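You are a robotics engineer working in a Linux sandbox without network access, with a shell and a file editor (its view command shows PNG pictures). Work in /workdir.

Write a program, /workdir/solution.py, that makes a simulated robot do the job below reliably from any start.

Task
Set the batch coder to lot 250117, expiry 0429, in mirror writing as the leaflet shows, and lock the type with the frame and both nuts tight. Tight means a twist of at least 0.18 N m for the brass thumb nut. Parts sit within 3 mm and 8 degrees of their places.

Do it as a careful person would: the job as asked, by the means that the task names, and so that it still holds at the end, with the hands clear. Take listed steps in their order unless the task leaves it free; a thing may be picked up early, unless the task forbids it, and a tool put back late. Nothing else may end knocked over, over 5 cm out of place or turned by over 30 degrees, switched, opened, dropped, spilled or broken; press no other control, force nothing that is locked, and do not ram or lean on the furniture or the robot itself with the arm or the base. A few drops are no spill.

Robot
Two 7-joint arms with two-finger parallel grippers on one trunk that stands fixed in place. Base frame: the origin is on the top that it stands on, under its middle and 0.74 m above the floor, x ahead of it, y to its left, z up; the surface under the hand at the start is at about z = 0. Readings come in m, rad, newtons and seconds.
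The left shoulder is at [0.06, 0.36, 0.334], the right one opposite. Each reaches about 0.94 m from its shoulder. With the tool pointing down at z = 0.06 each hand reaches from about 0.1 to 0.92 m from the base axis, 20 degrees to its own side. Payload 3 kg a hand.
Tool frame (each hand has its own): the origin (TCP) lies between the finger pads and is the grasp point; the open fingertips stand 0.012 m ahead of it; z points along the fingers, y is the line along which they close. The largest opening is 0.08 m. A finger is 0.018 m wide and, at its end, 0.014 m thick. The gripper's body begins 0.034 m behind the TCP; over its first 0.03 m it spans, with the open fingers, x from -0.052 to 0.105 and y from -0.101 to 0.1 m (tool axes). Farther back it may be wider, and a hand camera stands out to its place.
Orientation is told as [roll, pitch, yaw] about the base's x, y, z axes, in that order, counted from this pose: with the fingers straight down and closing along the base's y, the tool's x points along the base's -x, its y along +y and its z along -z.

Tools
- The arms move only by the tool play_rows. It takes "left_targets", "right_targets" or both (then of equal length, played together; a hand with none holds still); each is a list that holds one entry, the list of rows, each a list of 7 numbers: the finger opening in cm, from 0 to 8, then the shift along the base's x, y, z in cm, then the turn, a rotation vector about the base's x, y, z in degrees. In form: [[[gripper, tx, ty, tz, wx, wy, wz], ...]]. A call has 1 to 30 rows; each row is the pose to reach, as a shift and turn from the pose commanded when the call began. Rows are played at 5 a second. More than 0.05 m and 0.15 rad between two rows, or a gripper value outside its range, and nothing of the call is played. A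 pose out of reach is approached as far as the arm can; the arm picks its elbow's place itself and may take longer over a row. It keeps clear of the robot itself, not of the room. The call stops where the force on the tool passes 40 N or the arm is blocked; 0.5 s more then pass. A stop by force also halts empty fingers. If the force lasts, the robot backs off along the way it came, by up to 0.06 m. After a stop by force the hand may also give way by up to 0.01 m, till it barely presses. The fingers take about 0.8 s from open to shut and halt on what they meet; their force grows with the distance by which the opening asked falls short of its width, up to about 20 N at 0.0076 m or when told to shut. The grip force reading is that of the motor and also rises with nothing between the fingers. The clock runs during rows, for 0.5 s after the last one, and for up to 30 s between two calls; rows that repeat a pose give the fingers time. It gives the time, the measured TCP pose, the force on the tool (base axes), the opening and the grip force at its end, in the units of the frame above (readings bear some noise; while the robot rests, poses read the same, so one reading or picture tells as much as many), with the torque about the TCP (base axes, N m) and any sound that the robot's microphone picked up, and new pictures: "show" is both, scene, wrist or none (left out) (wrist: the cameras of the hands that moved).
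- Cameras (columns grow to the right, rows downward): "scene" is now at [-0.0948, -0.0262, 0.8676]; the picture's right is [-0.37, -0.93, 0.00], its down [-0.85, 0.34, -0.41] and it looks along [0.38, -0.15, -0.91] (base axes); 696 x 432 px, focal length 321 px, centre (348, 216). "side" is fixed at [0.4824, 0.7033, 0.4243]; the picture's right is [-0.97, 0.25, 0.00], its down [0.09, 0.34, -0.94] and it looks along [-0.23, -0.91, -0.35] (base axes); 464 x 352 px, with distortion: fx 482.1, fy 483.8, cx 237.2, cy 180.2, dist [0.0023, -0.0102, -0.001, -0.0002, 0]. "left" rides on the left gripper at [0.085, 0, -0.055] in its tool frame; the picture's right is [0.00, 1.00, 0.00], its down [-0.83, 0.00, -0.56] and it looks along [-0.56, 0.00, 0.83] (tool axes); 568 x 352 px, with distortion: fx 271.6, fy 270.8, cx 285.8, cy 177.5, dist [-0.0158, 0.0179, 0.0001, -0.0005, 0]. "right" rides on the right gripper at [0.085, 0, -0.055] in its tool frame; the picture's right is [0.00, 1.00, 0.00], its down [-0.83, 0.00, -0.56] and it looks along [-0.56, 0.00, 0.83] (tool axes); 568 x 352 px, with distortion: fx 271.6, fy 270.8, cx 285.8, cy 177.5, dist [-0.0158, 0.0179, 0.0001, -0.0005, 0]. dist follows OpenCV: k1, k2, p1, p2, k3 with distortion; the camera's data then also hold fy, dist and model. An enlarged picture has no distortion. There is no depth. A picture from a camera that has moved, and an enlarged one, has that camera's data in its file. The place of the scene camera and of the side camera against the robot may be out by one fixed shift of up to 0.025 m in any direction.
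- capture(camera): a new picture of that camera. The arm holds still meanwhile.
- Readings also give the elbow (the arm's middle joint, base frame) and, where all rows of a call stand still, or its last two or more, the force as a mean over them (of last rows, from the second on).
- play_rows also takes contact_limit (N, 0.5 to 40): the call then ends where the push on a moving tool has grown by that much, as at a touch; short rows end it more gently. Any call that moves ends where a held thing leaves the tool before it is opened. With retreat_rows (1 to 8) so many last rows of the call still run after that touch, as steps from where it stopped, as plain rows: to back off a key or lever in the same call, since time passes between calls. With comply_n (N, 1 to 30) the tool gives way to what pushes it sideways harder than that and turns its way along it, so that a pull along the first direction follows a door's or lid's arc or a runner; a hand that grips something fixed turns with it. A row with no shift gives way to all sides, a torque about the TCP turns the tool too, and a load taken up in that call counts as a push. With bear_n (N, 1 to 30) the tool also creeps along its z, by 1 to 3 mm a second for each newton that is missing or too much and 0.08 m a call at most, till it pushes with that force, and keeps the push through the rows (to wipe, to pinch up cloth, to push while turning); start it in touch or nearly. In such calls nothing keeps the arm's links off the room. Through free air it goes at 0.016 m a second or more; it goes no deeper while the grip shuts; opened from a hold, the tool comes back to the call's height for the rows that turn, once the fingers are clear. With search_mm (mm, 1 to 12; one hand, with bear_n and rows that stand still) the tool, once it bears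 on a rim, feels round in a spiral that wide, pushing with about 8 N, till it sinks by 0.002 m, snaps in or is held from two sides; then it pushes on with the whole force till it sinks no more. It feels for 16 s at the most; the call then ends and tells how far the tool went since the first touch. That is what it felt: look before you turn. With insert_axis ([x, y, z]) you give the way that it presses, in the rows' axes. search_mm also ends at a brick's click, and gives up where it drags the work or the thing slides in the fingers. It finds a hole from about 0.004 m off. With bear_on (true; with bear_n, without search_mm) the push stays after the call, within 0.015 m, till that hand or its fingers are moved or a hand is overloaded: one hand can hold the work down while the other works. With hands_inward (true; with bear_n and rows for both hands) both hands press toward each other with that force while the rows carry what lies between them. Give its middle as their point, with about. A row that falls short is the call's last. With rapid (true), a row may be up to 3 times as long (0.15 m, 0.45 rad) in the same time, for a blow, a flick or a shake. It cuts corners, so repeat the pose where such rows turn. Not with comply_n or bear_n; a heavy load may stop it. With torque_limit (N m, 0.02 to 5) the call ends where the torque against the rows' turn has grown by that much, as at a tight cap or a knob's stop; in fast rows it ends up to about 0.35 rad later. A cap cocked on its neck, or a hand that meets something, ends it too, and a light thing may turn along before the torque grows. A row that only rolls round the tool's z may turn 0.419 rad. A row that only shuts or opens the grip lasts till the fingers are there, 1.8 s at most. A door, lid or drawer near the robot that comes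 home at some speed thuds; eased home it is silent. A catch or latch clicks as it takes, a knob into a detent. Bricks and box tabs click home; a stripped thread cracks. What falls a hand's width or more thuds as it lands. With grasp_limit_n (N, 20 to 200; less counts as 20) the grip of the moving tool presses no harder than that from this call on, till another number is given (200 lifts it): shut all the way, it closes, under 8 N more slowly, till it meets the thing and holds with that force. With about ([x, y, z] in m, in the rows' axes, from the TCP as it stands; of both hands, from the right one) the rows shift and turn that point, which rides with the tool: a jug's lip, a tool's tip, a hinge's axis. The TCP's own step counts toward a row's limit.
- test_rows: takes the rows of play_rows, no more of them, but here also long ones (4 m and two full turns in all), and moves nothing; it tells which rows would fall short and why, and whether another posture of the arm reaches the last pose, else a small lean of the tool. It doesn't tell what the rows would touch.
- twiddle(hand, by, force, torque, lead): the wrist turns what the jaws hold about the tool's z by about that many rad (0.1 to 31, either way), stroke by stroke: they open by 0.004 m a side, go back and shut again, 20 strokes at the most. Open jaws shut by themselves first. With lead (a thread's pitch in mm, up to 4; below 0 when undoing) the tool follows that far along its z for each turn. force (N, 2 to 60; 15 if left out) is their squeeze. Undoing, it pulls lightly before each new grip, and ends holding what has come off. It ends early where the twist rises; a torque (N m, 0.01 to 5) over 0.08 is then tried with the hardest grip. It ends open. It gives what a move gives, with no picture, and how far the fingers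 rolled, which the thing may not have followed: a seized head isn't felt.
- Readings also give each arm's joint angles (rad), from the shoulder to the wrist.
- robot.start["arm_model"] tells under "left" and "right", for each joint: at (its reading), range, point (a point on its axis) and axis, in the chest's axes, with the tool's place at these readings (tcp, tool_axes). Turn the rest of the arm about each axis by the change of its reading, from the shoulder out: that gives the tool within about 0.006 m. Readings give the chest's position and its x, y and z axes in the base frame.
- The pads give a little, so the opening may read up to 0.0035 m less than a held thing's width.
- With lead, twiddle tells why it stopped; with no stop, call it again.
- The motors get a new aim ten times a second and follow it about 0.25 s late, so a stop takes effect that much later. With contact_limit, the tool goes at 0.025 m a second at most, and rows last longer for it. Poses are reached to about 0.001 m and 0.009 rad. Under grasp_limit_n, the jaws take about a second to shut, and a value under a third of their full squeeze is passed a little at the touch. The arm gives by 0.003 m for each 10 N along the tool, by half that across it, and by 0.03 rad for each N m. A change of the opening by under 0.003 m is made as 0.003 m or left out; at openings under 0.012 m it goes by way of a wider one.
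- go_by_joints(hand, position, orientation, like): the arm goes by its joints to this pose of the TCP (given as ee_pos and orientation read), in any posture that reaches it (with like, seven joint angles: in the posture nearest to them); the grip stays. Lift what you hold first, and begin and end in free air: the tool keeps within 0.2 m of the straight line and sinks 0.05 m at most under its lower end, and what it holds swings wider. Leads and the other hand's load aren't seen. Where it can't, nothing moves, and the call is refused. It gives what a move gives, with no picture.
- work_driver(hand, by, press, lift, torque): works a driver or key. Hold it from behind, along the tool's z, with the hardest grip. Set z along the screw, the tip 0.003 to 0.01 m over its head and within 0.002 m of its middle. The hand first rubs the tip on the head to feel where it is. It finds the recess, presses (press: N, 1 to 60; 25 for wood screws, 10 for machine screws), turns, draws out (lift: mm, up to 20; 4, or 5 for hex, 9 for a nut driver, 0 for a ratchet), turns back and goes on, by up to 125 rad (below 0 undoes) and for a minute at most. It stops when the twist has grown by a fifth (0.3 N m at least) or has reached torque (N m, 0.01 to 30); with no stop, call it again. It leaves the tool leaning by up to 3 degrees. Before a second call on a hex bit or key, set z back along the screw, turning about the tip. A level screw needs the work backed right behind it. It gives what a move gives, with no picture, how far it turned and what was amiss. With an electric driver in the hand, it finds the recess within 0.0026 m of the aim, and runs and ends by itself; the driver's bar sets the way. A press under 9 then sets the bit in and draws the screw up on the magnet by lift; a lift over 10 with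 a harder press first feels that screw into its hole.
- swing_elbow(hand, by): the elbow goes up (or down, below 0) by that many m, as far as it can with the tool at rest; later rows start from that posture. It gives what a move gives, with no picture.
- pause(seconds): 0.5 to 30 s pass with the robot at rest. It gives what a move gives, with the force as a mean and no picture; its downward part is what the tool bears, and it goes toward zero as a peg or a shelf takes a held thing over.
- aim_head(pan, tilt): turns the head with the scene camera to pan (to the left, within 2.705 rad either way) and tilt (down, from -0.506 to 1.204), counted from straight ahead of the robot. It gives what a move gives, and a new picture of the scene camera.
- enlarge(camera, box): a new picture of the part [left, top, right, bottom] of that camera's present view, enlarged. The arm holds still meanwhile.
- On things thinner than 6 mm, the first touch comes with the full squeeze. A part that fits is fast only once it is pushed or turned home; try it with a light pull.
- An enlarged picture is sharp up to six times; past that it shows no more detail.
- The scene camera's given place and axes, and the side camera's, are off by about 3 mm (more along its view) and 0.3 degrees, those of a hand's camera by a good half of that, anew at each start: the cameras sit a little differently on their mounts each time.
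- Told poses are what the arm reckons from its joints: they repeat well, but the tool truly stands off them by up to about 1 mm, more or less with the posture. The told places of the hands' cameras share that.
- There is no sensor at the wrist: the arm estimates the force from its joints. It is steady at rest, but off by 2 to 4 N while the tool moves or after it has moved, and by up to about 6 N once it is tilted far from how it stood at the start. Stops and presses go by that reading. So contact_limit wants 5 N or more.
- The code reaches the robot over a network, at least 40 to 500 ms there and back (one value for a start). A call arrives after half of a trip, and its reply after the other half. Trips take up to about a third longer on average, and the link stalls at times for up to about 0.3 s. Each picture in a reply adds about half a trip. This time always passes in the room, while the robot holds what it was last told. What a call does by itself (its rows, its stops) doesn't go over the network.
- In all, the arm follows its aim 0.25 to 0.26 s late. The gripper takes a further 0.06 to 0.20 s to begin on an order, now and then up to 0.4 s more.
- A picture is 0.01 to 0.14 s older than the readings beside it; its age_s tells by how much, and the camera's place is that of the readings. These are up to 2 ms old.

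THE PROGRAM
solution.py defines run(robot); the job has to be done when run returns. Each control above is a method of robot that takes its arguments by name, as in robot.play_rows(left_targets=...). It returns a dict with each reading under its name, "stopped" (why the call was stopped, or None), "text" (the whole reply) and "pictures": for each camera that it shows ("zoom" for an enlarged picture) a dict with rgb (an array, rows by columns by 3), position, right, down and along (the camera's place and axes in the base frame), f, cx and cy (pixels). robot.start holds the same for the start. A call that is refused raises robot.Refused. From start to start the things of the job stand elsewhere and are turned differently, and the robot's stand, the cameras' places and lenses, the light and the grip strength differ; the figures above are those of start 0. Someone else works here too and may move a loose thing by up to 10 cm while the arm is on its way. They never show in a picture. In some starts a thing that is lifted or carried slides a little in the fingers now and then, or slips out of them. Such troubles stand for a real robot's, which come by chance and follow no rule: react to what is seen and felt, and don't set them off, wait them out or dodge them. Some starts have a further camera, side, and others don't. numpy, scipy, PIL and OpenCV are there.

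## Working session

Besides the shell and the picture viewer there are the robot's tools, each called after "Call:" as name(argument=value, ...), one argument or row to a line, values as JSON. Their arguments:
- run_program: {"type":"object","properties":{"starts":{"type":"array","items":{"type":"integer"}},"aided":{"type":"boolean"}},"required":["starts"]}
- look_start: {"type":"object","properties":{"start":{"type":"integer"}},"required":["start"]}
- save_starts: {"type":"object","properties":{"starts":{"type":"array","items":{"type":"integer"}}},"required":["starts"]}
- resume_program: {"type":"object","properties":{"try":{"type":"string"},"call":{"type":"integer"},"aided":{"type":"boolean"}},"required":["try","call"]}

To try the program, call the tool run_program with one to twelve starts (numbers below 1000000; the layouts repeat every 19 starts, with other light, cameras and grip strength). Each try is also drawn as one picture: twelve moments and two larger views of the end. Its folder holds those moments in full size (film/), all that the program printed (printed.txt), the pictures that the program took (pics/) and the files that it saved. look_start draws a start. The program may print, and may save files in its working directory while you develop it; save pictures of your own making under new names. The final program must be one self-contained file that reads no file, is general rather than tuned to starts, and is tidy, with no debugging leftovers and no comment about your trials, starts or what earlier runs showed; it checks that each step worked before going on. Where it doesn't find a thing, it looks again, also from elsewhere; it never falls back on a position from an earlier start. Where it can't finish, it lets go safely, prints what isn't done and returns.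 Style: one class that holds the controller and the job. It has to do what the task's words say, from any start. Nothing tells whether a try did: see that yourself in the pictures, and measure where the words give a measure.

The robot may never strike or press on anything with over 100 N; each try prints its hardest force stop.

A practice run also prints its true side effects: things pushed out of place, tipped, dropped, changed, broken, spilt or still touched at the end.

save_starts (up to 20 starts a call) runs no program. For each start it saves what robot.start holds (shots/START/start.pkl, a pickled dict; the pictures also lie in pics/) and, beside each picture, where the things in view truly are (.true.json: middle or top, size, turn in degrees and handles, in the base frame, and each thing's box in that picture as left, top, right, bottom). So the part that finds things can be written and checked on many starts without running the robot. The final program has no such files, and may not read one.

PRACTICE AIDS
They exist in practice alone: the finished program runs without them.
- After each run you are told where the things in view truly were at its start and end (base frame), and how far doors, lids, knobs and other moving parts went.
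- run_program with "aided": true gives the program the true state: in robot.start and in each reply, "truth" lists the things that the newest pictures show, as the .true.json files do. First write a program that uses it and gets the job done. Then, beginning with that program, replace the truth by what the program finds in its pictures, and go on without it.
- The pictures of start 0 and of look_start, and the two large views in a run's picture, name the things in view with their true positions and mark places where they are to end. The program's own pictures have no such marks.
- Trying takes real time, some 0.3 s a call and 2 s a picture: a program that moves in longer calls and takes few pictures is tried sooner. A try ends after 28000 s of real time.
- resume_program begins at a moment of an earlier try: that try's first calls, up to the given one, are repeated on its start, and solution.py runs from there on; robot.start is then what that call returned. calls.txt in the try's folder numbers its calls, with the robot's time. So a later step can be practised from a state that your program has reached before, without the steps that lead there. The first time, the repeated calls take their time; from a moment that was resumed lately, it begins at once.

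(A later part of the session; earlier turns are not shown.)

```bash
cd /workdir; cat src/a_geometry.py src/b_shapes.py src/c_fit.py
```

```text
"""Sets the batch coder to lot 250117, expiry 0429, and locks the type with the frame and both nuts.

Lengths are in mm and angles in degrees, except where the robot is spoken to. A pose is a 4 x 4 matrix.
"""
import itertools
from types import SimpleNamespace as Record

import cv2
import numpy as np
from scipy.optimize import least_squares
from scipy.spatial.transform import Rotation

LOT, EXPIRY = "250117", "0429"
TIGHT = 0.18  # N m

# ---------------------------------------------------------------- poses and boxes

X, Y, Z = np.eye(3)
FINGERS_DOWN = np.diag([-1.0, 1.0, -1.0, 1.0])


def changed(record, **fields):
    return Record(**{**vars(record), **fields})


def at(x=0.0, y=0.0, z=0.0):
    pose = np.eye(4)
    pose[:3, 3] = x, y, z
    return pose


def turn(axis, degrees=1.0):
    pose = np.eye(4)
    pose[:3, :3] = cv2.Rodrigues(np.radians(np.multiply(axis, degrees), dtype=float))[0]
    return pose


def pose_of(metres, axes):
    """The pose with an origin and three axes as the robot tells them."""
    pose = at(*np.multiply(metres, 1000))
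    pose[:3, :3] = Rotation.from_matrix(np.transpose(axes)).as_matrix()
    return pose


def inverse(pose):
    return np.linalg.inv(pose)


def place(pose):
    return pose[:3, 3]


def carry(pose, points):
    return np.asarray(points, float) @ pose[:3, :3].T + pose[:3, 3]


def turned_about(point, rotation, pose):
    return at(*point) @ rotation @ at(*-point) @ pose


def turn_between(a, b):
    """The rotation vector, in the base's axes, that takes pose a to pose b."""
    return Rotation.from_matrix(b[:3, :3] @ a[:3, :3].T).as_rotvec(degrees=True)


def six(pose):
    """A pose as its shift and its rotation vector."""
    return np.r_[place(pose), turn_between(np.eye(4), pose)]


def from_six(numbers):
    return at(*numbers[:3]) @ turn(numbers[3:6])


def heading(vector):
    return np.degrees(np.arctan2(vector[1], vector[0]))


def wrap(degrees):
    return (degrees + 180.0) % 360.0 - 180.0


def lean(pose):
    """The angle between a pose's z and the vertical."""
    return np.degrees(np.arccos(np.clip(pose[2, 2], -1, 1)))


def level(pose, height):
    return at(*place(pose)[:2], height) @ turn(Z, heading(pose[:3, 0]))


def raised(pose, height):
    """A pose lifted to a height, unless it is higher."""
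    return at(z=max(0, height - pose[2, 3])) @ pose


def length(vectors):
    return np.linalg.norm(vectors, axis=-1)


def unit(vectors):
    return vectors / (length(vectors)[..., None] + 1e-12)


def hand_pose(point, yaw=0.0, pitch=0.0):
    """Fingers down; the camera looks toward the heading yaw, and pitch raises it."""
    return at(*point) @ turn(Z, yaw) @ turn(Y, pitch) @ FINGERS_DOWN


def box(xs, ys, zs, pose=np.eye(4)):
    """A box is its middle's pose and its half sides."""
    spans = np.array([xs, ys, zs], float)
    return pose @ at(*spans.mean(1)), np.abs(spans[:, 1] - spans[:, 0]) / 2


def posed(pose, boxes, grow=0.0):
    return [(pose @ middle, half + grow) for middle, half in boxes]


def corners(solid):
    middle, half = solid
    return carry(middle, np.array(list(itertools.product((-1, 1), repeat=3))) * half)


def top_of(solid):
    middle, half = solid
    return middle[2, 3] + np.abs(middle[2, :3]) @ half


def lowest(pose, boxes):
    return min(corners(solid)[:, 2].min() for solid in posed(pose, boxes))


def distance(points, solid):
    middle, half = solid
    return length(np.maximum(np.abs(carry(inverse(middle), points)) - half, 0))


def hidden(eye, points, boxes, reach=1.0):
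    """Which lines from the eye to the points (reach times as long) pass through one of the boxes."""
    result = np.zeros(len(points), bool)
    for middle, half in boxes:
        origin = (eye - place(middle)) @ middle[:3, :3]
        way = (points - eye) @ middle[:3, :3] + 1e-9
        near, far = (-half - origin) / way, (half - origin) / way
        enter, leave = np.minimum(near, far).max(1), np.maximum(near, far).min(1)
        result |= (enter < leave) & (enter < reach) & (leave > 0)
    return result


def clearance(first, second):
    """The least gap between two lists of boxes, by their separating axes; below 0 where they overlap."""
    if not first or not second:
        return np.inf
    (pose_a, half_a), (pose_b, half_b) = (map(np.array, zip(*boxes)) for boxes in (first, second))
    offset = pose_b[None, :, :3, 3] - pose_a[:, None, :3, 3]
    rough = length(offset) - length(half_a)[:, None] - length(half_b)[None]
    i, j = np.nonzero(rough < 30)
    if not len(i):
        return rough.min()
    axes_a, axes_b = pose_a[i, :3, :3].swapaxes(1, 2), pose_b[j, :3, :3].swapaxes(1, 2)
    crossed = unit(np.cross(axes_a[:, :, None], axes_b[:, None]).reshape(-1, 9, 3))
    axes = np.concatenate([axes_a, axes_b, crossed], 1)
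    gaps = np.abs(np.einsum("nkc,nc->nk", axes, offset[i, j]))
    for sides, half in ((axes_a, half_a[i]), (axes_b, half_b[j])):
        gaps -= np.einsum("nks,ns->nk", np.abs(np.einsum("nkc,nsc->nks", axes, sides)), half)
    gaps[length(axes) < 0.99] = -np.inf
    return min(gaps.max(1).min(), 30.0)


# ---------------------------------------------------------------- the hand and the parts

TIP = 12.0  # how far the fingertips stand ahead of the tool's origin
FINGERTIP = box((-9, 9), (0, 0), (0, TIP))
PALM = [box((-20, 20), (-102, 102), (-34, -52)), box((-32, 32), (-102, 102), (-52, -100)),
        box((-28, -53), (-32, 32), (-42, -84)), box((-14, 14), (-15, 15), (-15, 15), at(90, 0, -62) @ turn(Y, -34)),
        box((30, 85), (-8, 8), (-60, -95)), box((-60, 60), (-60, 60), (-100, -260))]


def fingers(opening):
    boxes = []
    for side in (-1, 1):
        def across(inner, outer):
            return side * (opening / 2 + inner), side * (opening / 2 + outer)
        boxes += [box((-9, 9), across(0, 14), (-6, TIP - 3)), box((-6.5, 6.5), across(0, 14), (TIP - 3, TIP)),
                  box((-10, 10), across(9, 20), (-6, -15)), box((-11, 11), across(9, 26), (-15, -34))]
    return boxes


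WARM, BRASS, COOL, BLUE, LIGHT = np.float32([[1, 0, -1], [0.7, 0.4, -0.95], [-1, 0, 1], [0, 0.3, 0.7], [1 / 3] * 3])


def edge_points(start, end, first_face, second_face, colour, spacing):
    """Rows of [point, direction, the normals of the two faces that meet there, the colour that falls off there]."""
    start, end = np.array(start, float), np.array(end, float)
    count = max(3, int(length(end - start) / spacing))
    margin = min(0.2, 1.2 / length(end - start))
    return [[start + share * (end - start), unit(end - start), first_face, second_face, colour]
            for share in np.linspace(margin, 1 - margin, count)]


def box_edges(solid, rounding, colour, spacing=1.2):
    middle, half = solid
    half, rows = half - rounding, []
    for along, first, second in ((X, Y, Z), (Y, Z, X), (Z, X, Y)):
        for a, b in itertools.product((-1, 1), repeat=2):
            centre = place(middle) + (a * first + b * second) * half
            rows += edge_points(centre - along * half, centre + along * half, a * first, b * second, colour, spacing)
    return rows


def rim_edges(x, y, wide, deep, colour, hole=False, spacing=2.0):
    """The edges of a rectangular top face at z = 0, or of a hole in it."""
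    rows, half = [], np.array([wide, deep, 0]) / 2
    for out, along in ((X, Y), (-X, Y), (Y, X), (-Y, X)):
        centre = np.array([x, y, 0]) + out * half
        rows += edge_points(centre - along * half, centre + along * half, Z, -out if hole else out, colour, spacing)
    return rows


def circle_edges(radius, z, face, colour, hole=False):
    rows = []
    for angle in np.linspace(0, 2 * np.pi, 32 if hole else 64, endpoint=False):
        out = np.array([np.cos(angle), np.sin(angle), 0])
        rows.append([out * radius + z * Z, np.cross(Z, out), face, -out if hole else out, colour])
    return rows


def shape(boxes, outline=(), rims=(), rounding=0.0, covers=()):
    """Outline edges count where they bound the part in a picture; rims count wherever their top face shows.

    covers are boxes that go with the part and may hide its edges.
    """
    edges = np.array([*outline, *rims], float)
    return Record(boxes=boxes, edges=edges, is_rim=np.arange(len(edges)) >= len(outline), rounding=rounding,
                  covers=covers)


def posed_edges(pose, rows):
    return [[carry(pose, point), *(np.array(ways) @ pose[:3, :3].T), colour] for point, *ways, colour in rows]


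# A type: origin under its foot, y toward the top of its figure.
TYPE_WIDE, FOOT_LONG, FOOT_HIGH, BODY_LONG, TYPE_HIGH = 13.0, 22.0, 8.8, 17.2, 25.0
TYPE_BOXES = [box((-TYPE_WIDE / 2, TYPE_WIDE / 2), (-FOOT_LONG / 2, FOOT_LONG / 2), (0, FOOT_HIGH)),
              box((-TYPE_WIDE / 2, TYPE_WIDE / 2), (-BODY_LONG / 2, BODY_LONG / 2), (FOOT_HIGH - 2, TYPE_HIGH))]
TYPE = shape(TYPE_BOXES, outline=[row for solid in TYPE_BOXES for row in box_edges(solid, 0.8, WARM)], rounding=0.8)

# The holder: origin in the middle of its top, y toward the lot row. Mirror writing runs from +x to -x.
HOLDER_HIGH, POCKET_DEEP, POCKET_PITCH, ROW_Y, STUD_X, STUD_HIGH = 24.0, 8.0, 17.0, 16.0, 69.0, 17.5
POCKETS = [Record(figure=figure, pose=at(((len(text) - 1) / 2 - k) * POCKET_PITCH, y, -POCKET_DEEP))
           for text, y in ((LOT, ROW_Y), (EXPIRY, -ROW_Y)) for k, figure in enumerate(text)]
STUDS = [box((x - 3, x + 3), (-3, 3), (0, STUD_HIGH)) for x in (-STUD_X, STUD_X)]
BLOCK = box((-90, 90), (-42, 42), (-HOLDER_HIGH, 0))
HOLDER_RIMS = rim_edges(0, 0, 180, 84, COOL) + [row for pocket in POCKETS for row in rim_edges(
    *place(pocket.pose)[:2], 13.8, 22.8, BLUE, hole=True, spacing=1.5)]

# The frame: origin in the middle of its top, y toward the long window.
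FRAME_LONG, FRAME_WIDE, FRAME_THICK = 166.0, 58.0, 5.0
FRAME_HOLES = [(0, ROW_Y, 100, 18.2), (0, -ROW_Y, 66, 18.2), (STUD_X, 0, 6.9, 6.9), (-STUD_X, 0, 6.9, 6.9)]
FRAME = shape([box((-FRAME_LONG / 2, FRAME_LONG / 2), (-FRAME_WIDE / 2, FRAME_WIDE / 2), (-FRAME_THICK, 0))],
              rims=rim_edges(0, 0, FRAME_LONG, FRAME_WIDE, LIGHT) + [
                  row for hole in FRAME_HOLES for row in rim_edges(*hole, LIGHT, hole=True)])

# A nut: origin in the middle of its top. Its collar has to point down.
NUT_RADIUS, NUT_HIGH, KNURL_HIGH = 13.0, 11.0, 8.5
NUT = shape([box((-12.6, 12.6), (-5.2, 5.2), (-KNURL_HIGH, 0), turn(Z, yaw)) for yaw in (0, 45, 90, 135)]
            + [box((-7, 7), (-7, 7), (-NUT_HIGH, 0))],
            outline=circle_edges(NUT_RADIUS, 0, Z, BRASS) + circle_edges(NUT_RADIUS, -KNURL_HIGH, -Z, BRASS),
            rims=circle_edges(3.3, 0, Z, LIGHT, hole=True) + circle_edges(3.3, -NUT_HIGH, -Z, LIGHT, hole=True))

# The board, known by the rims of its two trays: origin over its middle at their top, x away from the robot.
BOARD_HIGH, RIM_HIGH = 8.0, 4.5
BOARD = box((-150, 150), (-330, 330), (-RIM_HIGH - BOARD_HIGH, -RIM_HIGH))
RAILS = [box((50, 120), (y - 3, y + 3), (-RIM_HIGH, 3.5)) for y in (-50, 50)]
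TRAYS = shape([box(xs, np.add(ys, y), (-RIM_HIGH, 0)) for y in (-216, 216) for xs, ys in (
    ((-102, -97), (-79, 79)), ((27, 32), (-79, 79)), ((-102, 32), (-79, -74)), ((-102, 32), (74, 79)))],
    rims=[row for y in (-216, 216) for row in rim_edges(-35, y, 133.5, 158, WARM, spacing=4.0)
          + rim_edges(-35, y, 125, 150, WARM, hole=True, spacing=4.0)])

# The leaflet leans back behind the board: origin on the table under its lower edge, x away from the robot.
LEAFLET_BEHIND, LEAFLET_FACE = 176.0, at(0, 0, 7) @ turn(Y, -54)
LEAFLET = shape([box((-1, 325), (-222, 222), (-8, 0), LEAFLET_FACE)],
                rims=posed_edges(LEAFLET_FACE, rim_edges(160, 0, 320, 420, LIGHT, spacing=4.0)))


def holder_with(fitted):
    """The shape of the holder with some parts, each at its pose, on it."""
    boxes = STUDS + [solid for part, pose in fitted for solid in posed(pose, part.boxes)]
    return shape([BLOCK, *boxes], rims=HOLDER_RIMS, covers=posed(np.eye(4), boxes, 1))


def oval(x, y, wide, high):
    return [(x + wide * np.cos(angle), y + high * np.sin(angle)) for angle in np.linspace(0, 2 * np.pi, 25)]


# The middle lines of the figures on the types, seen from above.
STROKES = {
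    "0": [oval(0, 0, 3.7, 6)],
    "1": [[(2.6, 3), (-0.6, 6), (-0.6, -6)]],
    "2": [[(3.4, 3.5), (2.3, 5.3), (0, 6), (-2.4, 5.2), (-3.5, 2.8), (-2.8, 0.9), (3.5, -6), (-3.7, -6)]],
    "3": [[(3.1, 4), (2, 5.4), (0, 5.9), (-2.3, 5.1), (-3.2, 3), (-2.3, 0.9), (0, 0), (-2.6, -0.9), (-3.6, -3),
           (-2.6, -5.2), (0, -6.1), (2.3, -5.5), (3.5, -4.2)]],
    "4": [[(-1.8, -6), (-1.9, 6), (3.9, -2.4), (-3.8, -2.3)]],
    "5": [[(-3.2, 6), (2.6, 6), (2.8, 0.4), (0, 1.7), (-2.6, 0.7), (-3.7, -2), (-2.6, -4.9), (0, -6), (2.2, -5.4),
           (3.5, -4)]],
    "7": [[(3.6, 6), (-3.7, 6), (1.1, -6)]],
    "8": [oval(0, 3, 3.1, 2.9), oval(0, -3, 3.7, 3)],
    "9": [oval(0, 2.3, 3.65, 3.6), [(-3.7, 2.3), (-3.7, -2), (-2.7, -4.9), (0, -6.1), (2, -5.7), (3.3, -4.7)]],
}


# ---------------------------------------------------------------- pictures and fitting

def lens_of(picture):
    """The pose, focal lengths and centre of the camera that took a picture."""
    return Record(pose=pose_of(picture["position"], [picture[key] for key in ("right", "down", "along")]),
                  focal=np.array([picture["f"], picture.get("fy", picture["f"])]),
                  centre=np.array([picture["cx"], picture["cy"]]) - 0.5, size=np.array(picture["rgb"].shape[1::-1]))


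def project(view, points):
    local = carry(inverse(view.pose), points)
    return local[..., :2] / np.maximum(local[..., 2:], 1.0) * view.focal + view.centre


def sight(view, pixels):
    """The directions in which a view's pixels look."""
    plane = (np.asarray(pixels, float) - view.centre) / view.focal
    return np.concatenate([plane, np.ones_like(plane[..., :1])], -1) @ view.pose[:3, :3].T


def on_level(view, pixels, height):
    ways = sight(view, pixels)
    return place(view.pose) + ways * (height - view.pose[2, 3]) / np.minimum(ways[..., 2:], -1e-3)


def in_picture(view, pixels, margin=2):
    return ((pixels > margin) & (pixels < view.size - 1 - margin)).all(-1)


def sample(image, pixels):
    pixels = pixels.astype(np.float32)
    return cv2.remap(image, pixels[..., 0], pixels[..., 1], cv2.INTER_LINEAR, borderMode=cv2.BORDER_REPLICATE)


def visible_edges(view, part, pose, blockers=(), alike=()):
    """The edge points that a view should show, the way across each, and the colour that falls off that way."""
    eye = carry(inverse(pose), place(view.pose))
    point, along, first, second, colour = part.edges.swapaxes(0, 1)
    to_eye = eye - point
    faces = (to_eye * first).sum(1) > 0, (to_eye * second).sum(1) > 0
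    across = unit(np.cross(along, to_eye))
    outward = np.where(part.is_rim[:, None], second, first + second)
    across *= np.sign((across * outward).sum(1))[:, None]
    point = point + across * part.rounding
    shown = np.where(part.is_rim, faces[0], faces[0] != faces[1]) & ~hidden(eye, point, part.covers)
    if part.rounding:
        shown &= ~hidden(eye, point + across * (0.45 * part.rounding + 0.3), part.boxes, reach=9)
    point, across = carry(pose, point), across @ pose[:3, :3].T
    shown &= in_picture(view, project(view, point), 4)
    shown[shown] = ~hidden(place(view.pose), point[shown], [*view.blockers, *blockers])
    shown[shown] = ~hidden(place(view.pose), point[shown], alike, reach=2)
    return point[shown], across[shown], colour[shown]


def find_edges(view, point, across, colour, reach):
    """How far off each edge point the picture's edge lies, how clear it is, and the size of a pixel there."""
    pixel = carry(inverse(view.pose), point)[:, 2] / view.focal[0]
    step = np.maximum(reach / 10, 0.35 * pixel)
    offsets = np.arange(-12, 13) * step[:, None]
    profile = sample(view.smooth, project(view, point[:, None] + offsets[..., None] * across[:, None]))
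    profile = np.einsum("nkc,nc->nk", profile, colour)
    fall = profile[:, :-4] + profile[:, 1:-3] - profile[:, 3:-1] - profile[:, 4:]
    best = (fall * (1 - 0.5 * np.linspace(-1, 1, 21) ** 2))[:, 1:-1].argmax(1) + 1
    before, peak, after = (fall[np.arange(len(best)), best + k] for k in (-1, 0, 1))
    between = np.clip(0.5 * (after - before) / np.maximum(2 * peak - before - after, 1e-3), -1, 1)
    return (best - 10 + between) * step, np.clip((peak - 3) / 14, 0, 1), pixel


def fit(views, part, guess, spread, reaches=(2.5, 1.5, 0.8, 0.5, 0.4), blockers=(), alike=()):
    """Move a part till its edges lie on those in the views.

    spread tells how far the guess may be off along and about the part's own axes. Edges are left out
    where they lie behind a blocker, or before or behind a box that is alike in colour.
    Gives the pose and the share of its edges that were found.
    """
    pose, spread, share = guess, np.array(spread, float), 0.0
    for reach in reaches:
        found = []
        for view in views:
            point, across, colour = visible_edges(view, part, pose, blockers, alike)
            if len(point):
                lever = np.radians(np.cross(point - place(pose), across))
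                rates = np.hstack([across @ pose[:3, :3], lever @ pose[:3, :3]])
                found.append((rates, *find_edges(view, point, across, colour, reach)))
        if sum(len(item[0]) for item in found) < 12:
            return guess, 0.0
        rates, offsets, clarity, pixel = (np.concatenate(column) for column in zip(*found))
        gone = six(inverse(guess) @ pose)
        change, scale = np.zeros(6), np.maximum(0.7 * pixel, reach / 5)
        for widen in (4, 2, 1, 1, 1):
            weights = clarity / (1 + ((offsets - rates @ change) / (scale * widen)) ** 2) ** 2 / (1.5 * scale) ** 2
            change = np.linalg.solve(rates.T @ (rates * weights[:, None]) + np.diag(spread ** -2),
                                     rates.T @ (weights * offsets) - gone / spread ** 2)
        pose = pose @ from_six(change)
        share = np.mean((clarity > 0.2) & (np.abs(offsets - rates @ change) < np.maximum(1.2 * pixel, 0.2)))
    return pose, share


def best_of(fits):
    return max(fits, key=lambda item: item[1])
```

```bash
cd /workdir; cat src/d_find.py
```

```text
# ---------------------------------------------------------------- finding the large parts

def lattice(half_x, half_y, cell):
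    """Points of the plane z = 0, as rows along y and columns along x."""
    x, y = np.meshgrid(*(np.arange(-int(half / cell), int(half / cell) + 1) * cell for half in (half_x, half_y)))
    return np.dstack([x, y, 0 * x])


def search(views, part, plane, yaws, reach, cell=2.5):
    """The poses in a plane, within reach of its origin, where a part's rims best match the views' edges."""
    rims = part.edges[part.is_rim]
    span = int(length(rims[:, 0]).max() / cell) + 2
    points, grain = lattice(reach[0] + span * cell, reach[1] + span * cell, cell), 0
    for view in views:
        pixels = project(view, carry(plane, points))
        flat = cv2.GaussianBlur(sample(view.smooth, pixels), (0, 0), 0.6)
        slopes = ((cv2.Sobel(flat, -1, 1, 0) + 1j * cv2.Sobel(flat, -1, 0, 1)) ** 2).sum(-1)
        grain = grain + slopes / (np.abs(slopes) + 90 ** 2) * in_picture(view, pixels, 4)
    found = []
    for yaw in yaws:
        spots, ways = np.rint(carry(turn(Z, yaw), rims[:, 0]) / cell).astype(int), carry(turn(Z, yaw), rims[:, 3])
        pattern = np.zeros((2 * span + 1, 2 * span + 1), complex)
        np.add.at(pattern, (spots[:, 1] + span, spots[:, 0] + span), (ways[:, 0] + 1j * ways[:, 1]) ** 2)
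        score = sum(cv2.matchTemplate(np.float32(piece(grain)), np.float32(piece(pattern)), cv2.TM_CCORR)
                    for piece in (np.real, np.imag))
        _, best, _, (column, row) = cv2.minMaxLoc(score)
        found.append((best, plane @ at(*points[row + span, column + span]) @ turn(Z, yaw)))
    return [pose for _, pose in sorted(found, key=lambda item: -item[0])]


def locate(views, part, plane, yaws, reach, spread, flips=(0,), blockers=()):
    """Search for a part and fit the best matches. Gives the pose and the share of its edges that were found."""
    guesses = [pose @ turn(Z, flip) for pose in search(views, part, plane, yaws, reach)[:3] for flip in flips]
    return best_of(fit(views, part, guess, spread, (6, 4, 3, 2, 1.5), blockers) for guess in guesses)


def locate_leaflet(views, board):
    """The leaflet stands behind the board: try it at places along it."""
    fits = [fit(views, LEAFLET, board @ at(LEAFLET_BEHIND, y, -BOARD_HIGH - RIM_HIGH), [4, 6, 0.2, 0.1, 0.3, 1],
                (8, 5, 3, 2)) for y in range(-130, 131, 10)]
    return best_of((pose, share * sum(len(visible_edges(view, LEAFLET, pose)[0]) for view in views))
                   for pose, share in fits)[0]


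def frame_planes(holder):
    """Where to search for the frame: on its rails; if it has fallen, at other heights, or against holder or types."""
    for height in (21, 13, 40, 54, 30):
        yield at(350, 0, height), range(0, 180, 3), (220, 350)
    for (y, z), slope, side in itertools.product(((42, 0), (25, 17)), (25, 45, 62), (0, 180)):
        yield holder @ turn(Z, side) @ at(0, y, z) @ turn(X, -slope) @ at(z=FRAME_THICK), range(-30, 31, 3), (110, 40)


def refit_held(view, part, guess, alike):
    """Fit a thing that is held along its y. It may have slid or swung between the pads."""
    def fit_from(start, swing):
        return fit([view], part, start, [2, 0.7, 2, 0.3, swing, 0.1 if part is NUT else 0.5],
                   (3, 2, 1.2, 0.7, 0.5, 0.4), alike=alike if part is not FRAME else ())

    def fit_with(angles, swing):
        fits = [fit_from(guess, swing)]
        if fits[0][1] < 0.75:
            fits += [fit_from(guess @ at(x, 0, z) @ turn(Y, angle), swing)
                     for x, z, angle in itertools.product((0, -4, 4), (0, -4, -8), angles)]
        return max(fits, key=lambda item: item[1] - length(place(item[0]) - place(guess)) / 40)

    free = fit_with((0, -12, 12), 4)
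    if part is FRAME:
        return free
    level_fit = fit_with((0,), 0.02)  # a small thing's swing is hard to tell, so it must fit clearly better
    return free if free[1] > level_fit[1] + 0.2 else level_fit


# ---------------------------------------------------------------- finding and reading types and nuts

GLYPH_CELL, PATCH_CELL = 0.25, 0.6
SURE = 1.2  # a thing that scores less may be something else, or lie otherwise
# How a thing may lie: the part, its tilt, the turn after which it looks the same, and how unlikely that is.
STANCES = [(TYPE, np.eye(4), 180, 0), (TYPE, turn(Y, 90), 360, 0), (TYPE, turn(X, 98), 360, 0),
           (TYPE, turn(X, 180), 180, 0.1), (NUT, np.eye(4), 1, 0), (NUT, turn(X, 180), 1, 0),
           (NUT, turn(Y, 90), 360, 0.1)]


def draw_figure(strokes):
    points = lattice(5.25, 7.5, GLYPH_CELL)
    image = np.zeros(points.shape[:2], np.float32)
    for stroke in strokes:
        spots = np.rint((np.array(stroke) - points[0, 0, :2]) / GLYPH_CELL * 16).astype(np.int32)
        cv2.polylines(image, [spots], False, 1.0, 8, cv2.LINE_8, 4)
    return cv2.GaussianBlur(image, (0, 0), 2)


FIGURES = {figure: draw_figure(strokes) for figure, strokes in STROKES.items()}


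def read_figure(view, pose, slack=0.75):
    """The figure on a type, how well it matches, and the type's pose with y toward the figure's top."""
    face = carry(pose, lattice(5.25 + slack, 7.5 + slack, GLYPH_CELL) + (TYPE_HIGH + 0.6) * Z)
    ink = cv2.GaussianBlur(-sample(view.smooth[..., 0], project(view, face)), (0, 0), 1)
    match, figure, flip = max((cv2.matchTemplate(image, pattern, cv2.TM_CCOEFF_NORMED).max(), figure, flip)
                              for figure, pattern in FIGURES.items()
                              for flip, image in ((0, ink), (180, ink[::-1, ::-1].copy())))
    return figure, match, pose @ turn(Z, flip)


def faces(view, pose):
    """Whether a type's figure shows in a view."""
    top = carry(pose, TYPE_HIGH * Z)
    return unit(place(view.pose) - top) @ pose[:3, 2] > 0.35 and in_picture(view, project(view, top), 8)


def chroma(view):
    return (view.smooth @ WARM) / (view.smooth.sum(-1) + 30)


def warmth(view):
    """From 0 to 1, how far each pixel has the colour of wood or brass, or the glare of brass."""
    red, green, blue = view.smooth.transpose(2, 0, 1)
    glare = (np.minimum(red, green) > max(225, 1.35 * np.median(green))) & (red > blue + 12)
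    return np.clip((chroma(view) - view.tint - 0.07) / 0.08 + 3 * glare, 0, 1).astype(np.float32)


def middle(part, pose):
    return carry(pose, 0.5 * TYPE_HIGH * Z if part is TYPE else -0.5 * NUT_HIGH * Z if part is NUT else 0 * Z)


def resting(part, pose, point, height):
    """The pose shifted so that the part stands over the point, on a surface of that height."""
    shift = np.subtract(point[:2], middle(part, pose)[:2])
    return at(*shift, height - lowest(pose, part.boxes)) @ pose


def stance_of(pose):
    axis = np.abs(pose[2, :3]).argmax()
    return ("on its wide side", "on its narrow side", "upright" if pose[2, 2] > 0 else "on its head")[axis]


def warm_spots(view, known):
    """The places of warm patches in a wide view that none of the known boxes accounts for."""
    mask = cv2.morphologyEx(np.uint8(warmth(view) > 0.5), cv2.MORPH_CLOSE, np.ones((3, 3)))
    points = on_level(view, np.stack([columns, rows], -1), 0.0)
    mask[rows, columns] = ~hidden(place(view.pose), points, [*view.blockers, *known])
    _, _, stats, centres = cv2.connectedComponentsWithStats(cv2.morphologyEx(mask, cv2.MORPH_OPEN, np.ones((3, 3))))
    points = on_level(view, centres[1:], BOARD_HIGH + 10)
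    areas = stats[1:, cv2.CC_STAT_AREA] * (carry(inverse(view.pose), points)[:, 2] / view.focal[0]) ** 2
    return list(points[(areas > 90) & (areas < 5000)])


def patch_of(view, point, known):
    """A small picture round a point: 1 where it is warm, -1 where it is not, 0 where that tells nothing."""
    points = point + lattice(42, 42, PATCH_CELL) @ view.pose[:3, :3].T
    pixels = project(view, points)
    warm = cv2.morphologyEx(sample(warmth(view), pixels), cv2.MORPH_CLOSE, cv2.getStructuringElement(2, (7, 7)))
    image, eye = (2 * warm - 1) * in_picture(view, pixels, 0), place(view.pose)
    image[hidden(eye, points.reshape(-1, 3), view.blockers).reshape(image.shape)] = 0
    image[hidden(eye, points.reshape(-1, 3), known, reach=2).reshape(image.shape) & (image > 0)] = 0
    return Record(view=view, point=point, image=np.float32(image), origin=pixels[0, 0], step=pixels[1, 1] - pixels[0, 0])


def silhouette(patch, part, pose):
    image = np.zeros_like(patch.image)
    for solid in posed(pose, part.boxes):
        spots = (project(patch.view, corners(solid)) - patch.origin) / patch.step
        cv2.fillConvexPoly(image, cv2.convexHull(np.rint(spots * 16).astype(np.int32)), 1.0, cv2.LINE_8, 4)
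    return cv2.erode(image, np.ones((2, 2)))


def overlap(patch, part, pose):
    """From 0 to 1, how well a part's silhouette covers the warm patch that it lies on."""
    inside = silhouette(patch, part, pose) > 0
    near = cv2.dilate(np.uint8(inside), np.ones((15, 15))) > 0
    both = np.maximum(patch.image[inside], 0).sum()
    return both / (np.abs(patch.image[inside]).sum() + np.maximum(patch.image[near & ~inside], 0).sum() + 20)


def footings(view, part, pose, supports):
    """Where along its line of sight a thing may rest: its pose there, and the height of what it stands on."""
    centre = middle(part, pose)
    above = centre[2] - lowest(pose, part.boxes)
    for solid in supports:
        height = top_of(solid)
        point = on_level(view, project(view, centre), height + above)
        if distance(point - above * Z, solid) < 2:
            yield resting(part, pose, point, height), height
            if height < BOARD_HIGH + 1:
                return


def matching_poses(patch, part, tilt, period):
    """The pose with this tilt whose silhouette best matches a patch, and the best one that is turned otherwise."""
    shift, matches = 26, []
    for yaw in range(0, period, 10):
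        pose = turn(Z, yaw) @ tilt
        pose = at(*patch.point - middle(part, pose)) @ pose
        pattern = silhouette(patch, part, pose)[shift:-shift, shift:-shift]
        _, best, _, spot = cv2.minMaxLoc(cv2.matchTemplate(patch.image, pattern, cv2.TM_CCORR))
        matches.append((best, yaw, at(*patch.view.pose[:3, :2] @ np.subtract(spot, shift) * PATCH_CELL) @ pose))
    matches.sort(key=lambda match: -match[0])
    others = [match for match in matches if abs(wrap((match[1] - matches[0][1]) * 360 / period)) > 50]
    return [pose for _, _, pose in matches[:1] + others[:1]]


def recognise(view, point, supports, known):
    """Which type or nut a view shows near a point, and how it lies; None if there is none.

    supports are the boxes that it may stand on, the highest first; known are those of all else that is warm.
    """
    patch = patch_of(view, point, known)
    guesses = [(part, pose, doubt) for part, tilt, period, doubt in STANCES
               for pose in matching_poses(patch, part, tilt, period)]
    slanted = [(part, turned_about(middle(part, pose), turn(turn(Z, way)[:3, 0], 28), pose), doubt + 0.12)
               for part, pose, doubt in guesses for way in range(0, 360, 60)]
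    found = []
    for options in (guesses, slanted):
        found += [examine(patch, part, *footing, known, doubt) for part, pose, doubt in options
                  for footing in footings(view, part, pose, supports)]
        best = max(found, key=lambda thing: thing.score, default=None)
        if not best or not 0.7 < best.score < SURE:
            break
    return best if best and best.score > 0.95 else None


def examine(patch, part, guess, ground, known, doubt):
    """Fit one guess at a loose thing, read its figure, and score it."""
    upward = np.abs(guess[2, :3]) > 0.7
    spread = np.r_[np.where(upward, 1.0, 4), np.where(upward, 10, 2) * [1, 1, 0.01 if part is NUT else 1]]
    pose, share = fit([patch.view], part, guess, spread, (3, 2, 1.2, 0.8, 0.5), known)
    score, figure = 0.5 * share + overlap(patch, part, pose) - doubt, None
    if part is TYPE and faces(patch.view, pose):
        figure, match, pose = read_figure(patch.view, pose)
        score, figure = score + 0.6 * (match - 0.6), figure if match > 0.7 else None
    return Record(part=part, stance=stance_of(guess), pose=pose, ground=ground, figure=figure, score=score, looks=0)


def has_gone(view, thing, blockers):
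    """Whether a view shows the place of a type or nut, and shows it empty."""
    centre = middle(thing.part, thing.pose)
    points = centre + lattice(6, 6, 3).reshape(-1, 3)
    pixels = project(view, points)
    if not in_picture(view, pixels, 10).all() or hidden(place(view.pose), points, [*view.blockers, *blockers]).any():
        return False
    return sample(warmth(view), pixels[None]).mean() < 0.15
```

```bash
cd /workdir; cat src/e_plan.py
```

```text
# ---------------------------------------------------------------- the arms

SIDES = {"left": 1, "right": -1}
CAMERA_PLACE = 85.0, 0.0, -55.0  # on the hand
TABLE = box((-900, 900), (-900, 900), (-50, 0))
TRUNK = [box((-80, 50), (-45, 45), (0, 900))] + [box((-100, 110), (y - 50, y + 50), (0, 400)) for y in (-360, 360)]
HAND_SPOTS = [(0, 0, 0), (6, 0, -53), (102, 0, -79), (0, 72, -66), (0, -72, -66)]
HAND_BERTHS = [118, 160, 120, 136, 136]  # the robot keeps those spots of a hand so far from the columns of its arms
LOW_WAY, HIGH_WAY = 92.0, 145.0  # the least heights for going across by rows and by the joints


def bounds(left, right):
    """What an arm keeps clear of: the trunk, and walls that may stand so far to either side."""
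    return TRUNK + [box((-900, 900), (y, 2 * y), (0, 1200)) for y in (left, -right)]


def told_pose(readings, hand):
    axes = Rotation.from_euler("xyz", readings[f"{hand}_orientation"]).as_matrix().T
    return pose_of(readings[f"{hand}_ee_pos"], axes) @ FINGERS_DOWN


def arm_of(start, hand):
    model, chest = start["arm_model"][hand], pose_of(start["chest position"], start["chest axes"])
    camera = lens_of(start["pictures"][hand])
    camera.mount, camera.error, camera.tint = inverse(told_pose(start, hand)) @ camera.pose, np.eye(4), 0.0
    camera.mount[:3, 3] = CAMERA_PLACE
    bias = place(camera.pose @ inverse(camera.mount)) - place(told_pose(start, hand))
    free = max(495, abs(told_pose(start, hand)[1, 3]) + 135)
    return Record(hand=hand, side=SIDES[hand], rest=np.array(model["at"]), span=np.add(model["range"], [0.09, -0.09]),
                  points=carry(chest, np.multiply(model["point"], 1000)), axes=unit(model["axis"] @ chest[:3, :3].T),
                  tool=chest @ pose_of(model["tcp"], model["tool_axes"]), camera=camera, bias=bias,
                  bounds=bounds(free, free), barred=[])


def links(arm, joints):
    """The hand's pose at these joint angles, and a point on and the direction of each joint's axis."""
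    pose, points, axes = np.eye(4), [], []
    for point, axis, angle in zip(arm.points, arm.axes, np.degrees(joints - arm.rest)):
        points.append(carry(pose, point))
        axes.append(pose[:3, :3] @ axis)
        pose = pose @ turned_about(point, turn(axis, angle), np.eye(4))
    return pose @ arm.tool, np.array(points), np.array(axes)


def reach(arm, joints, pose, free=np.ones(7)):
    """The joint angles that give a pose with the least change of those that are free; None if none are found."""
    for _ in range(16):
        now, points, axes = links(arm, joints)
        miss = np.r_[(place(pose) - place(now)) / 1000, np.radians(turn_between(now, pose))]
        if length(miss) < 0.001:
            return joints
        rates = np.vstack([np.cross(axes, place(now) - points).T / 1000, axes.T]) * free
        change = rates.T @ np.linalg.solve(rates @ rates.T + 1e-5 * np.eye(6), miss)
        joints = joints + change / max(1, 2 * np.abs(change).max())
    return None


def leeway(arm, joints):
    """How far a posture keeps the joints off their ends (in 1/300 rad) and the links within bounds; sound above 0."""
    if joints is None:
        return -np.inf
    _, (_, _, upper, elbow, wrist, _, flange), axes = links(arm, joints)
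    spots = [upper, flange, (elbow + wrist) / 2, elbow + 55 * axes[3], elbow - 55 * axes[3],
             wrist + 72 * arm.side * axes[5], wrist - 20 * arm.side * axes[5]]
    return min(*300 * (joints - arm.span[:, 0]), *300 * (arm.span[:, 1] - joints),
               *(distance(spots, solid).min() - 58 for solid in arm.bounds))


def posture(arm, pose):
    """Sound joint angles for a pose and the air above it, with the elbow as upright as may be; else None."""
    if any(length((place(pose) - place(other)) * [1, 1, 0.05]) < near and length(turn_between(pose, other)) < 4 * near
           for near, other in enumerate(arm.barred, 3)):  # the more have failed, the wider they are shunned
        return None
    swing, turned = np.radians(-arm.side * azimuth(arm, pose)), np.radians(twist(arm, pose))
    for swivel in (0, 0.4, -0.4, 0.8, -0.8):
        joints = reach(arm, np.array([swing - swivel, 0, swivel, 2.2, 0, 1.1, turned]), pose, free=np.arange(7) != 2)
        if leeway(arm, joints) > 0 and all(leeway(arm, reach(arm, joints, raised(pose, height))) > 0
                                           for height in (LOW_WAY, HIGH_WAY)):
            return joints
    return None


def can_reach(arm, *poses):
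    return all(posture(arm, pose) is not None for pose in poses)


def stays_sound(arm, joints, poses, swivel):
    """Whether rows through the poses keep the arm as sound as it is, and leave it sound and swivelled by less."""
    least = min(0, leeway(arm, joints) - 4)
    for pose in poses:
        joints = reach(arm, joints, pose)
        if leeway(arm, joints) < least:
            return False
    return leeway(arm, joints) > 0 and abs(joints[2]) < swivel


def azimuth(arm, pose):
    return heading(carry(pose, -200 * Z) - arm.points[0])


def yaw_of(pose):
    return heading(pose[:3, 1]) - 90


def twist(arm, pose):
    """About how far the last joint is turned when the hand has this pose."""
    return (arm.side * (yaw_of(pose) - azimuth(arm, pose)) + 225) % 360 - 225


def effort(arm, pose):
    """A cost for turning the wrist nearly to its end, for working close to the shoulder, and for reaching over."""
    turned, wrist = twist(arm, pose), carry(pose, -200 * Z)
    return (max(0, turned - 100, -188 - turned) / 4 + max(0, 380 - length((wrist - arm.points[0])[:2])) / 30
            + (max(0, -arm.side * wrist[1]) / 165) ** 2)


# ---------------------------------------------------------------- ways and grasps

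PAD = 6.0  # how far the middle of the pads stands ahead of the tool's origin
PAD_SPOTS = [(x, 0, z) for x in range(-6, 7, 3) for z in range(-3, 12, 2)]


def steps(start, end, swing=0.0, stride=45.0):
    """Poses from one to another, a row apart, that turn by swing about the vertical on the way."""
    shift, tilt = place(end) - place(start), turn_between(turn(Z, swing) @ start, end)
    count = int(max(length(shift) / stride, (abs(swing) + length(tilt)) / 8)) + 1
    return [at(*share * shift) @ turned_about(
        place(start), turn(Z, swing * (share - 1)) @ turn(tilt, share) @ turn(Z, swing), start)
        for share in np.arange(1, count + 1) / count]


def least_room(poses, solids, obstacles):
    return min(clearance(posed(pose, solids), obstacles) for pose in poses)


def way_by_rows(arm, joints, start, end, solids, obstacles, swivel):
    """Up, across and down again, with room for the solids that ride with the hand; None if that cannot be."""
    swing = wrap(azimuth(arm, end) - azimuth(arm, start)) + arm.side * (twist(arm, end) - twist(arm, start))
    for height in (LOW_WAY, HIGH_WAY):
        first, last = raised(start, height), raised(end, height)
        across = steps(first, last, swing)
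        way = steps(start, first) + across + steps(last, end)
        needed = min(10, least_room([first, last], solids, obstacles) - 1)
        if least_room(across, solids, obstacles) > max(needed, 0) and stays_sound(arm, joints, way, swivel):
            return way
    return None


def way_by_joints(arm, joints, start, end, solids, obstacles):
    """The poses over start and end between which to go by the joints, and the posture to arrive in."""
    goal, ways = posture(arm, end), []
    for height in (HIGH_WAY, 200, 270, 350) if goal is not None else ():
        first, last = raised(start, height), raised(end, height)
        before, after = reach(arm, joints, first), reach(arm, goal, last)
        if leeway(arm, before) > min(0, leeway(arm, joints)) - 10 and leeway(arm, after) > 0:
            swept = [links(arm, between)[0] for between in np.linspace(before, after, 26)[1:-1]]
            ways.append((least_room(swept, solids, obstacles), first, last, after))
            if ways[-1][0] > 20:
                break
    enough = 0.6 * max([0] + [way[0] for way in ways])
    return next((way[1:] for way in ways if way[0] > enough), None)


def as_rows(start, poses, openings):
    rows, last = [], np.zeros(3)
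    for pose, opening in zip(poses, np.broadcast_to(openings, len(poses)).tolist()):
        way = turn_between(start, pose)
        last = way if length(way - last) < 180 else way - 360 * unit(way)
        rows.append([opening / 10, *((place(pose) - place(start)) / 10).tolist(), *last.tolist()])
    return rows


def can_stand(arm, pose, opening, obstacles, margin=5, ground=0):
    """Whether a hand has room at a pose and reaches it; only its fingers may come near the ground."""
    standing = [solid for solid in obstacles if top_of(solid) > ground + 1]
    palm, columns = posed(pose, PALM), arm.points[0, :2] * [[[1, 1]], [[1, -1]]]
    return ((length(carry(pose, HAND_SPOTS)[:, :2] - columns) - HAND_BERTHS).min() > margin
            and clearance(posed(pose, fingers(opening)), standing) > margin and clearance(palm, obstacles) > margin + 3
            and clearance(palm, arm.bounds) > 2 and can_reach(arm, pose))


def swung(pose, point, old, new):
    """A pose turned about a point by the least angle that takes one direction to another."""
    return turned_about(point, turn(unit(np.cross(old, new)), np.degrees(np.arccos(min(old @ new, 1)))), pose)


def settled(pose):
    """A pose with its most upright axis set truly upright."""
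    up = pose[:3, np.abs(pose[2, :3]).argmax()]
    return swung(pose, place(pose), up * np.sign(up[2]), Z)


def upright_pitch(held):
    """The pitch of the hand at which a thing that it holds so stands upright."""
    return np.degrees(np.arctan2(held[0, 2], -held[2, 2]))


def tilting_pitch(thing, held):
    """The pitch that takes a held thing as far toward upright as may be, with the camera clear of the board."""
    least = -33 if thing.stance == "on its head" else max(-33, upright_pitch(held))
    hands = ((pitch, hand_pose((0, 0, 0), 0, pitch)) for pitch in np.arange(least, 60))
    return next(pitch for pitch, hand in hands if lowest(hand, PALM) > lowest(hand @ held, thing.part.boxes) + 5.5)


def holds(thing):
    """The ways to hold a type or nut: the axis to close along, the point between the pads, the width there, a cost."""
    if thing.part is NUT:
        return [(Y, -Z if thing.stance == "upright" else -KNURL_HIGH / 2 * Z, 2 * NUT_RADIUS, 0)]
    if thing.stance in ("upright", "on its head"):
        height, long = (23, BODY_LONG) if thing.stance == "upright" else (4, FOOT_LONG)
        return [(axis, height * Z + aside * np.cross(axis, Z), width, abs(aside))
                for axis, width in ((X, TYPE_WIDE), (Y, long)) for aside in (0, -4, 4, -7, 7)]
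    axis, neck, foot = (Y, BODY_LONG, FOOT_LONG) if thing.stance == "on its wide side" else (X, TYPE_WIDE, TYPE_WIDE)
    options = [(axis, 19.5 * Z, neck, 0)] + [(axis, height * Z, foot, 3.5 - height / 8) for height in (13, 10, 6, 1)]
    return options + [(Z, 0.5 * TYPE_HIGH * Z + aside * axis, TYPE_HIGH, 0.5 + abs(aside) / 3) for aside in (0, -6, 6)]


def use_of(thing, axis, point, pitch, held):
    """Whether a hand that holds a thing so can fit it, can tilt it toward upright, or can only move it."""
    if thing.stance == "upright":
        return "fit" if pitch == 0 and axis is Y and point[0] == 0 and abs(upright_pitch(held)) < 15 else "move"
    if thing.stance == "on its head":
        return "tilt" if pitch >= (46 if thing.part is NUT else 40) else "move"
    return "tilt" if pitch >= 40 and abs(upright_pitch(held)) < 65 and (thing.part is NUT or point[2] > 15) else "move"


def square_grasps(thing, outline, limit):
    """The grasps that close squarely on a thing, with the fingertips as deep as they should be, or less so."""
    pose = settled(thing.pose) if np.abs(thing.pose[2, :3]).max() > 0.998 else thing.pose
    pitches = 0, -20, 20, -24, -28, -32, 30, 40, 46, 54, 58
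    top = max(thing.ground + np.ptp(outline[:, 2]), outline[:, 2].max() - 1)
    if thing.part is NUT and "side" in thing.stance:
        top -= NUT_RADIUS  # above its middle the fingers would slide off
    for (axis, spot, width, cost), flip, pitch in itertools.product(holds(thing), (0, 180), pitches):
        if cost + min(abs(pitch), abs(pitch - 46)) / 15 > limit:
            continue
        point, across = carry(thing.pose, spot), pose[:3, :3] @ axis
        cost += 8 * across[2] ** 2
        tool = hand_pose(point, heading(across) - 90 + flip, pitch) @ at(z=-PAD)
        tips = lowest(tool, fingers(0)[:2])
        deepest = max(tips, thing.ground + 1.3 + abs(pitch) / 40)
        for height, risk in ((deepest, 0), (top - 9, 1.5), (top - 5, 2), (top - 3.7, 6)):
            if not risk or height > deepest + 0.6:
                hand = at(z=height - tips) @ tool
                held = inverse(hand) @ swung(pose, point, across, unit(across * [1, 1, 0]))
                use = use_of(thing, axis, spot, pitch, held) if risk < 6 else "move"
                touch = np.any([distance(PAD_SPOTS, solid) == 0 for solid in posed(held, thing.part.boxes)], 0).sum()
                yield Record(use=use, pose=hand, pitch=pitch, point=point, held=held, width=width, cost=cost + risk
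                             + max(0, 18 / (touch + 1) - 1) + abs(pitch - 46 * (use == "tilt")) / 15)


def frame_holds():
    """The ways to hold the frame: the place, yaw and pitch of the hand on it, the width there, the gap, a cost."""
    for yaw, x in itertools.product((0, 180), (0, -15, 15, -28, 28)):
        for gap, risk in ((6, 0), (2.5, 2)):
            yield (x, 0), yaw, 0, FRAME_WIDE, gap, risk + abs(x) / 10
    for (_, y, long, _), yaw, end in itertools.product(FRAME_HOLES[:2], (90, -90), (-1, 1)):  # a window and an end
        yield (end * (FRAME_LONG + long) / 4, y), yaw, 42, (FRAME_LONG - long) / 2, 4, 0


def frame_grasps(thing):
    """The grasps that are square to the frame, however it leans."""
    pose = settled(thing.pose) if lean(thing.pose) < 3 else thing.pose
    pose = at(z=max(0, thing.ground - lowest(pose, FRAME.boxes))) @ pose
    for (spot, yaw, pitch, width, gap, cost), depth in itertools.product(frame_holds(), (5.5, 4.5, 3.7, 2.9)):
        hand = hand_pose((*spot, 0), yaw, pitch)
        hand = at(z=-depth - lowest(hand, [FINGERTIP])) @ hand
        if lowest(pose @ hand, fingers(width + 2 * gap)) > thing.ground + 1.1:
            yield Record(use="move" if pitch else "fit", pose=pose @ hand, pitch=pitch, way_out=pose[:3, 2],
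                         held=inverse(hand), width=width, span=width, opening=width + 2 * gap, margin=gap / 2,
                         cost=cost + 20 / depth - 3.6)


def small_grasps(thing, limit):
    """All grasps, with the fingers opened wider or less so. Fingers that close askew on a type turn it straight."""
    outline = np.vstack([corners(solid) for solid in posed(thing.pose, thing.part.boxes)])
    spins = range(0, 180, 15) if thing.part is NUT and "side" not in thing.stance else (0,)
    spun = (changed(thing, pose=thing.pose @ turn(Z, spin)) for spin in spins)
    for grasp in itertools.chain.from_iterable(square_grasps(each, outline, limit) for each in spun):
        for skew in (0, -11, 11, -22, 22) if thing.part is TYPE else (0,):
            askew = turned_about(grasp.point, turn(Z, skew), grasp.pose)
            span = 2 * np.abs((outline - grasp.point) @ askew[:3, 1]).max()
            for gap, margin, risk in ((6, 3, 0), (2.5, 1, 2), (2.5, -1, 12)):
                yield changed(grasp, pose=askew, way_out=Z, span=span, opening=span + 2 * gap, margin=margin,
                              cost=grasp.cost + risk + abs(skew) / 8)


def ranked_grasps(thing, goals, obstacles, arms, limit=np.inf):
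    """The grasps that have room and are in reach, the best first, and those of the first arm before their equals.

    goals are the poses in which the thing may be fitted; limit is the most that a grasp may cost.
    """
    options, grasps = [], frame_grasps(thing) if thing.part is FRAME else small_grasps(thing, limit)
    for grasp, (rank, arm) in itertools.product((grasp for grasp in grasps if grasp.cost < limit), enumerate(arms)):
        cost, use = grasp.cost + effort(arm, grasp.pose) + rank * (0.6 + 2 * thing.looks), grasp.use
        if use == "fit":
            extra, goal = min(((effort(arm, goal @ inverse(grasp.held)), goal) for goal in goals), key=lambda o: o[0])
            options.append(changed(grasp, arm=arm, cost=cost + extra, goal=goal))
        use = "move" if use == "fit" else use
        detour = 0 if use == "tilt" else 5.5 if thing.part is TYPE else 15
        options.append(changed(grasp, arm=arm, cost=cost + detour, use=use))
    for grasp in sorted((grasp for grasp in options if grasp.cost < limit), key=lambda grasp: grasp.cost):
        onward = [grasp.goal @ inverse(grasp.held)] if grasp.use == "fit" else []
        if (can_stand(grasp.arm, grasp.pose, grasp.opening, obstacles, grasp.margin, thing.ground)
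                and can_reach(grasp.arm, *onward)):
            yield grasp


def first_of(options, trouble):
    for option in options:
        return option
    raise RuntimeError(trouble)
```

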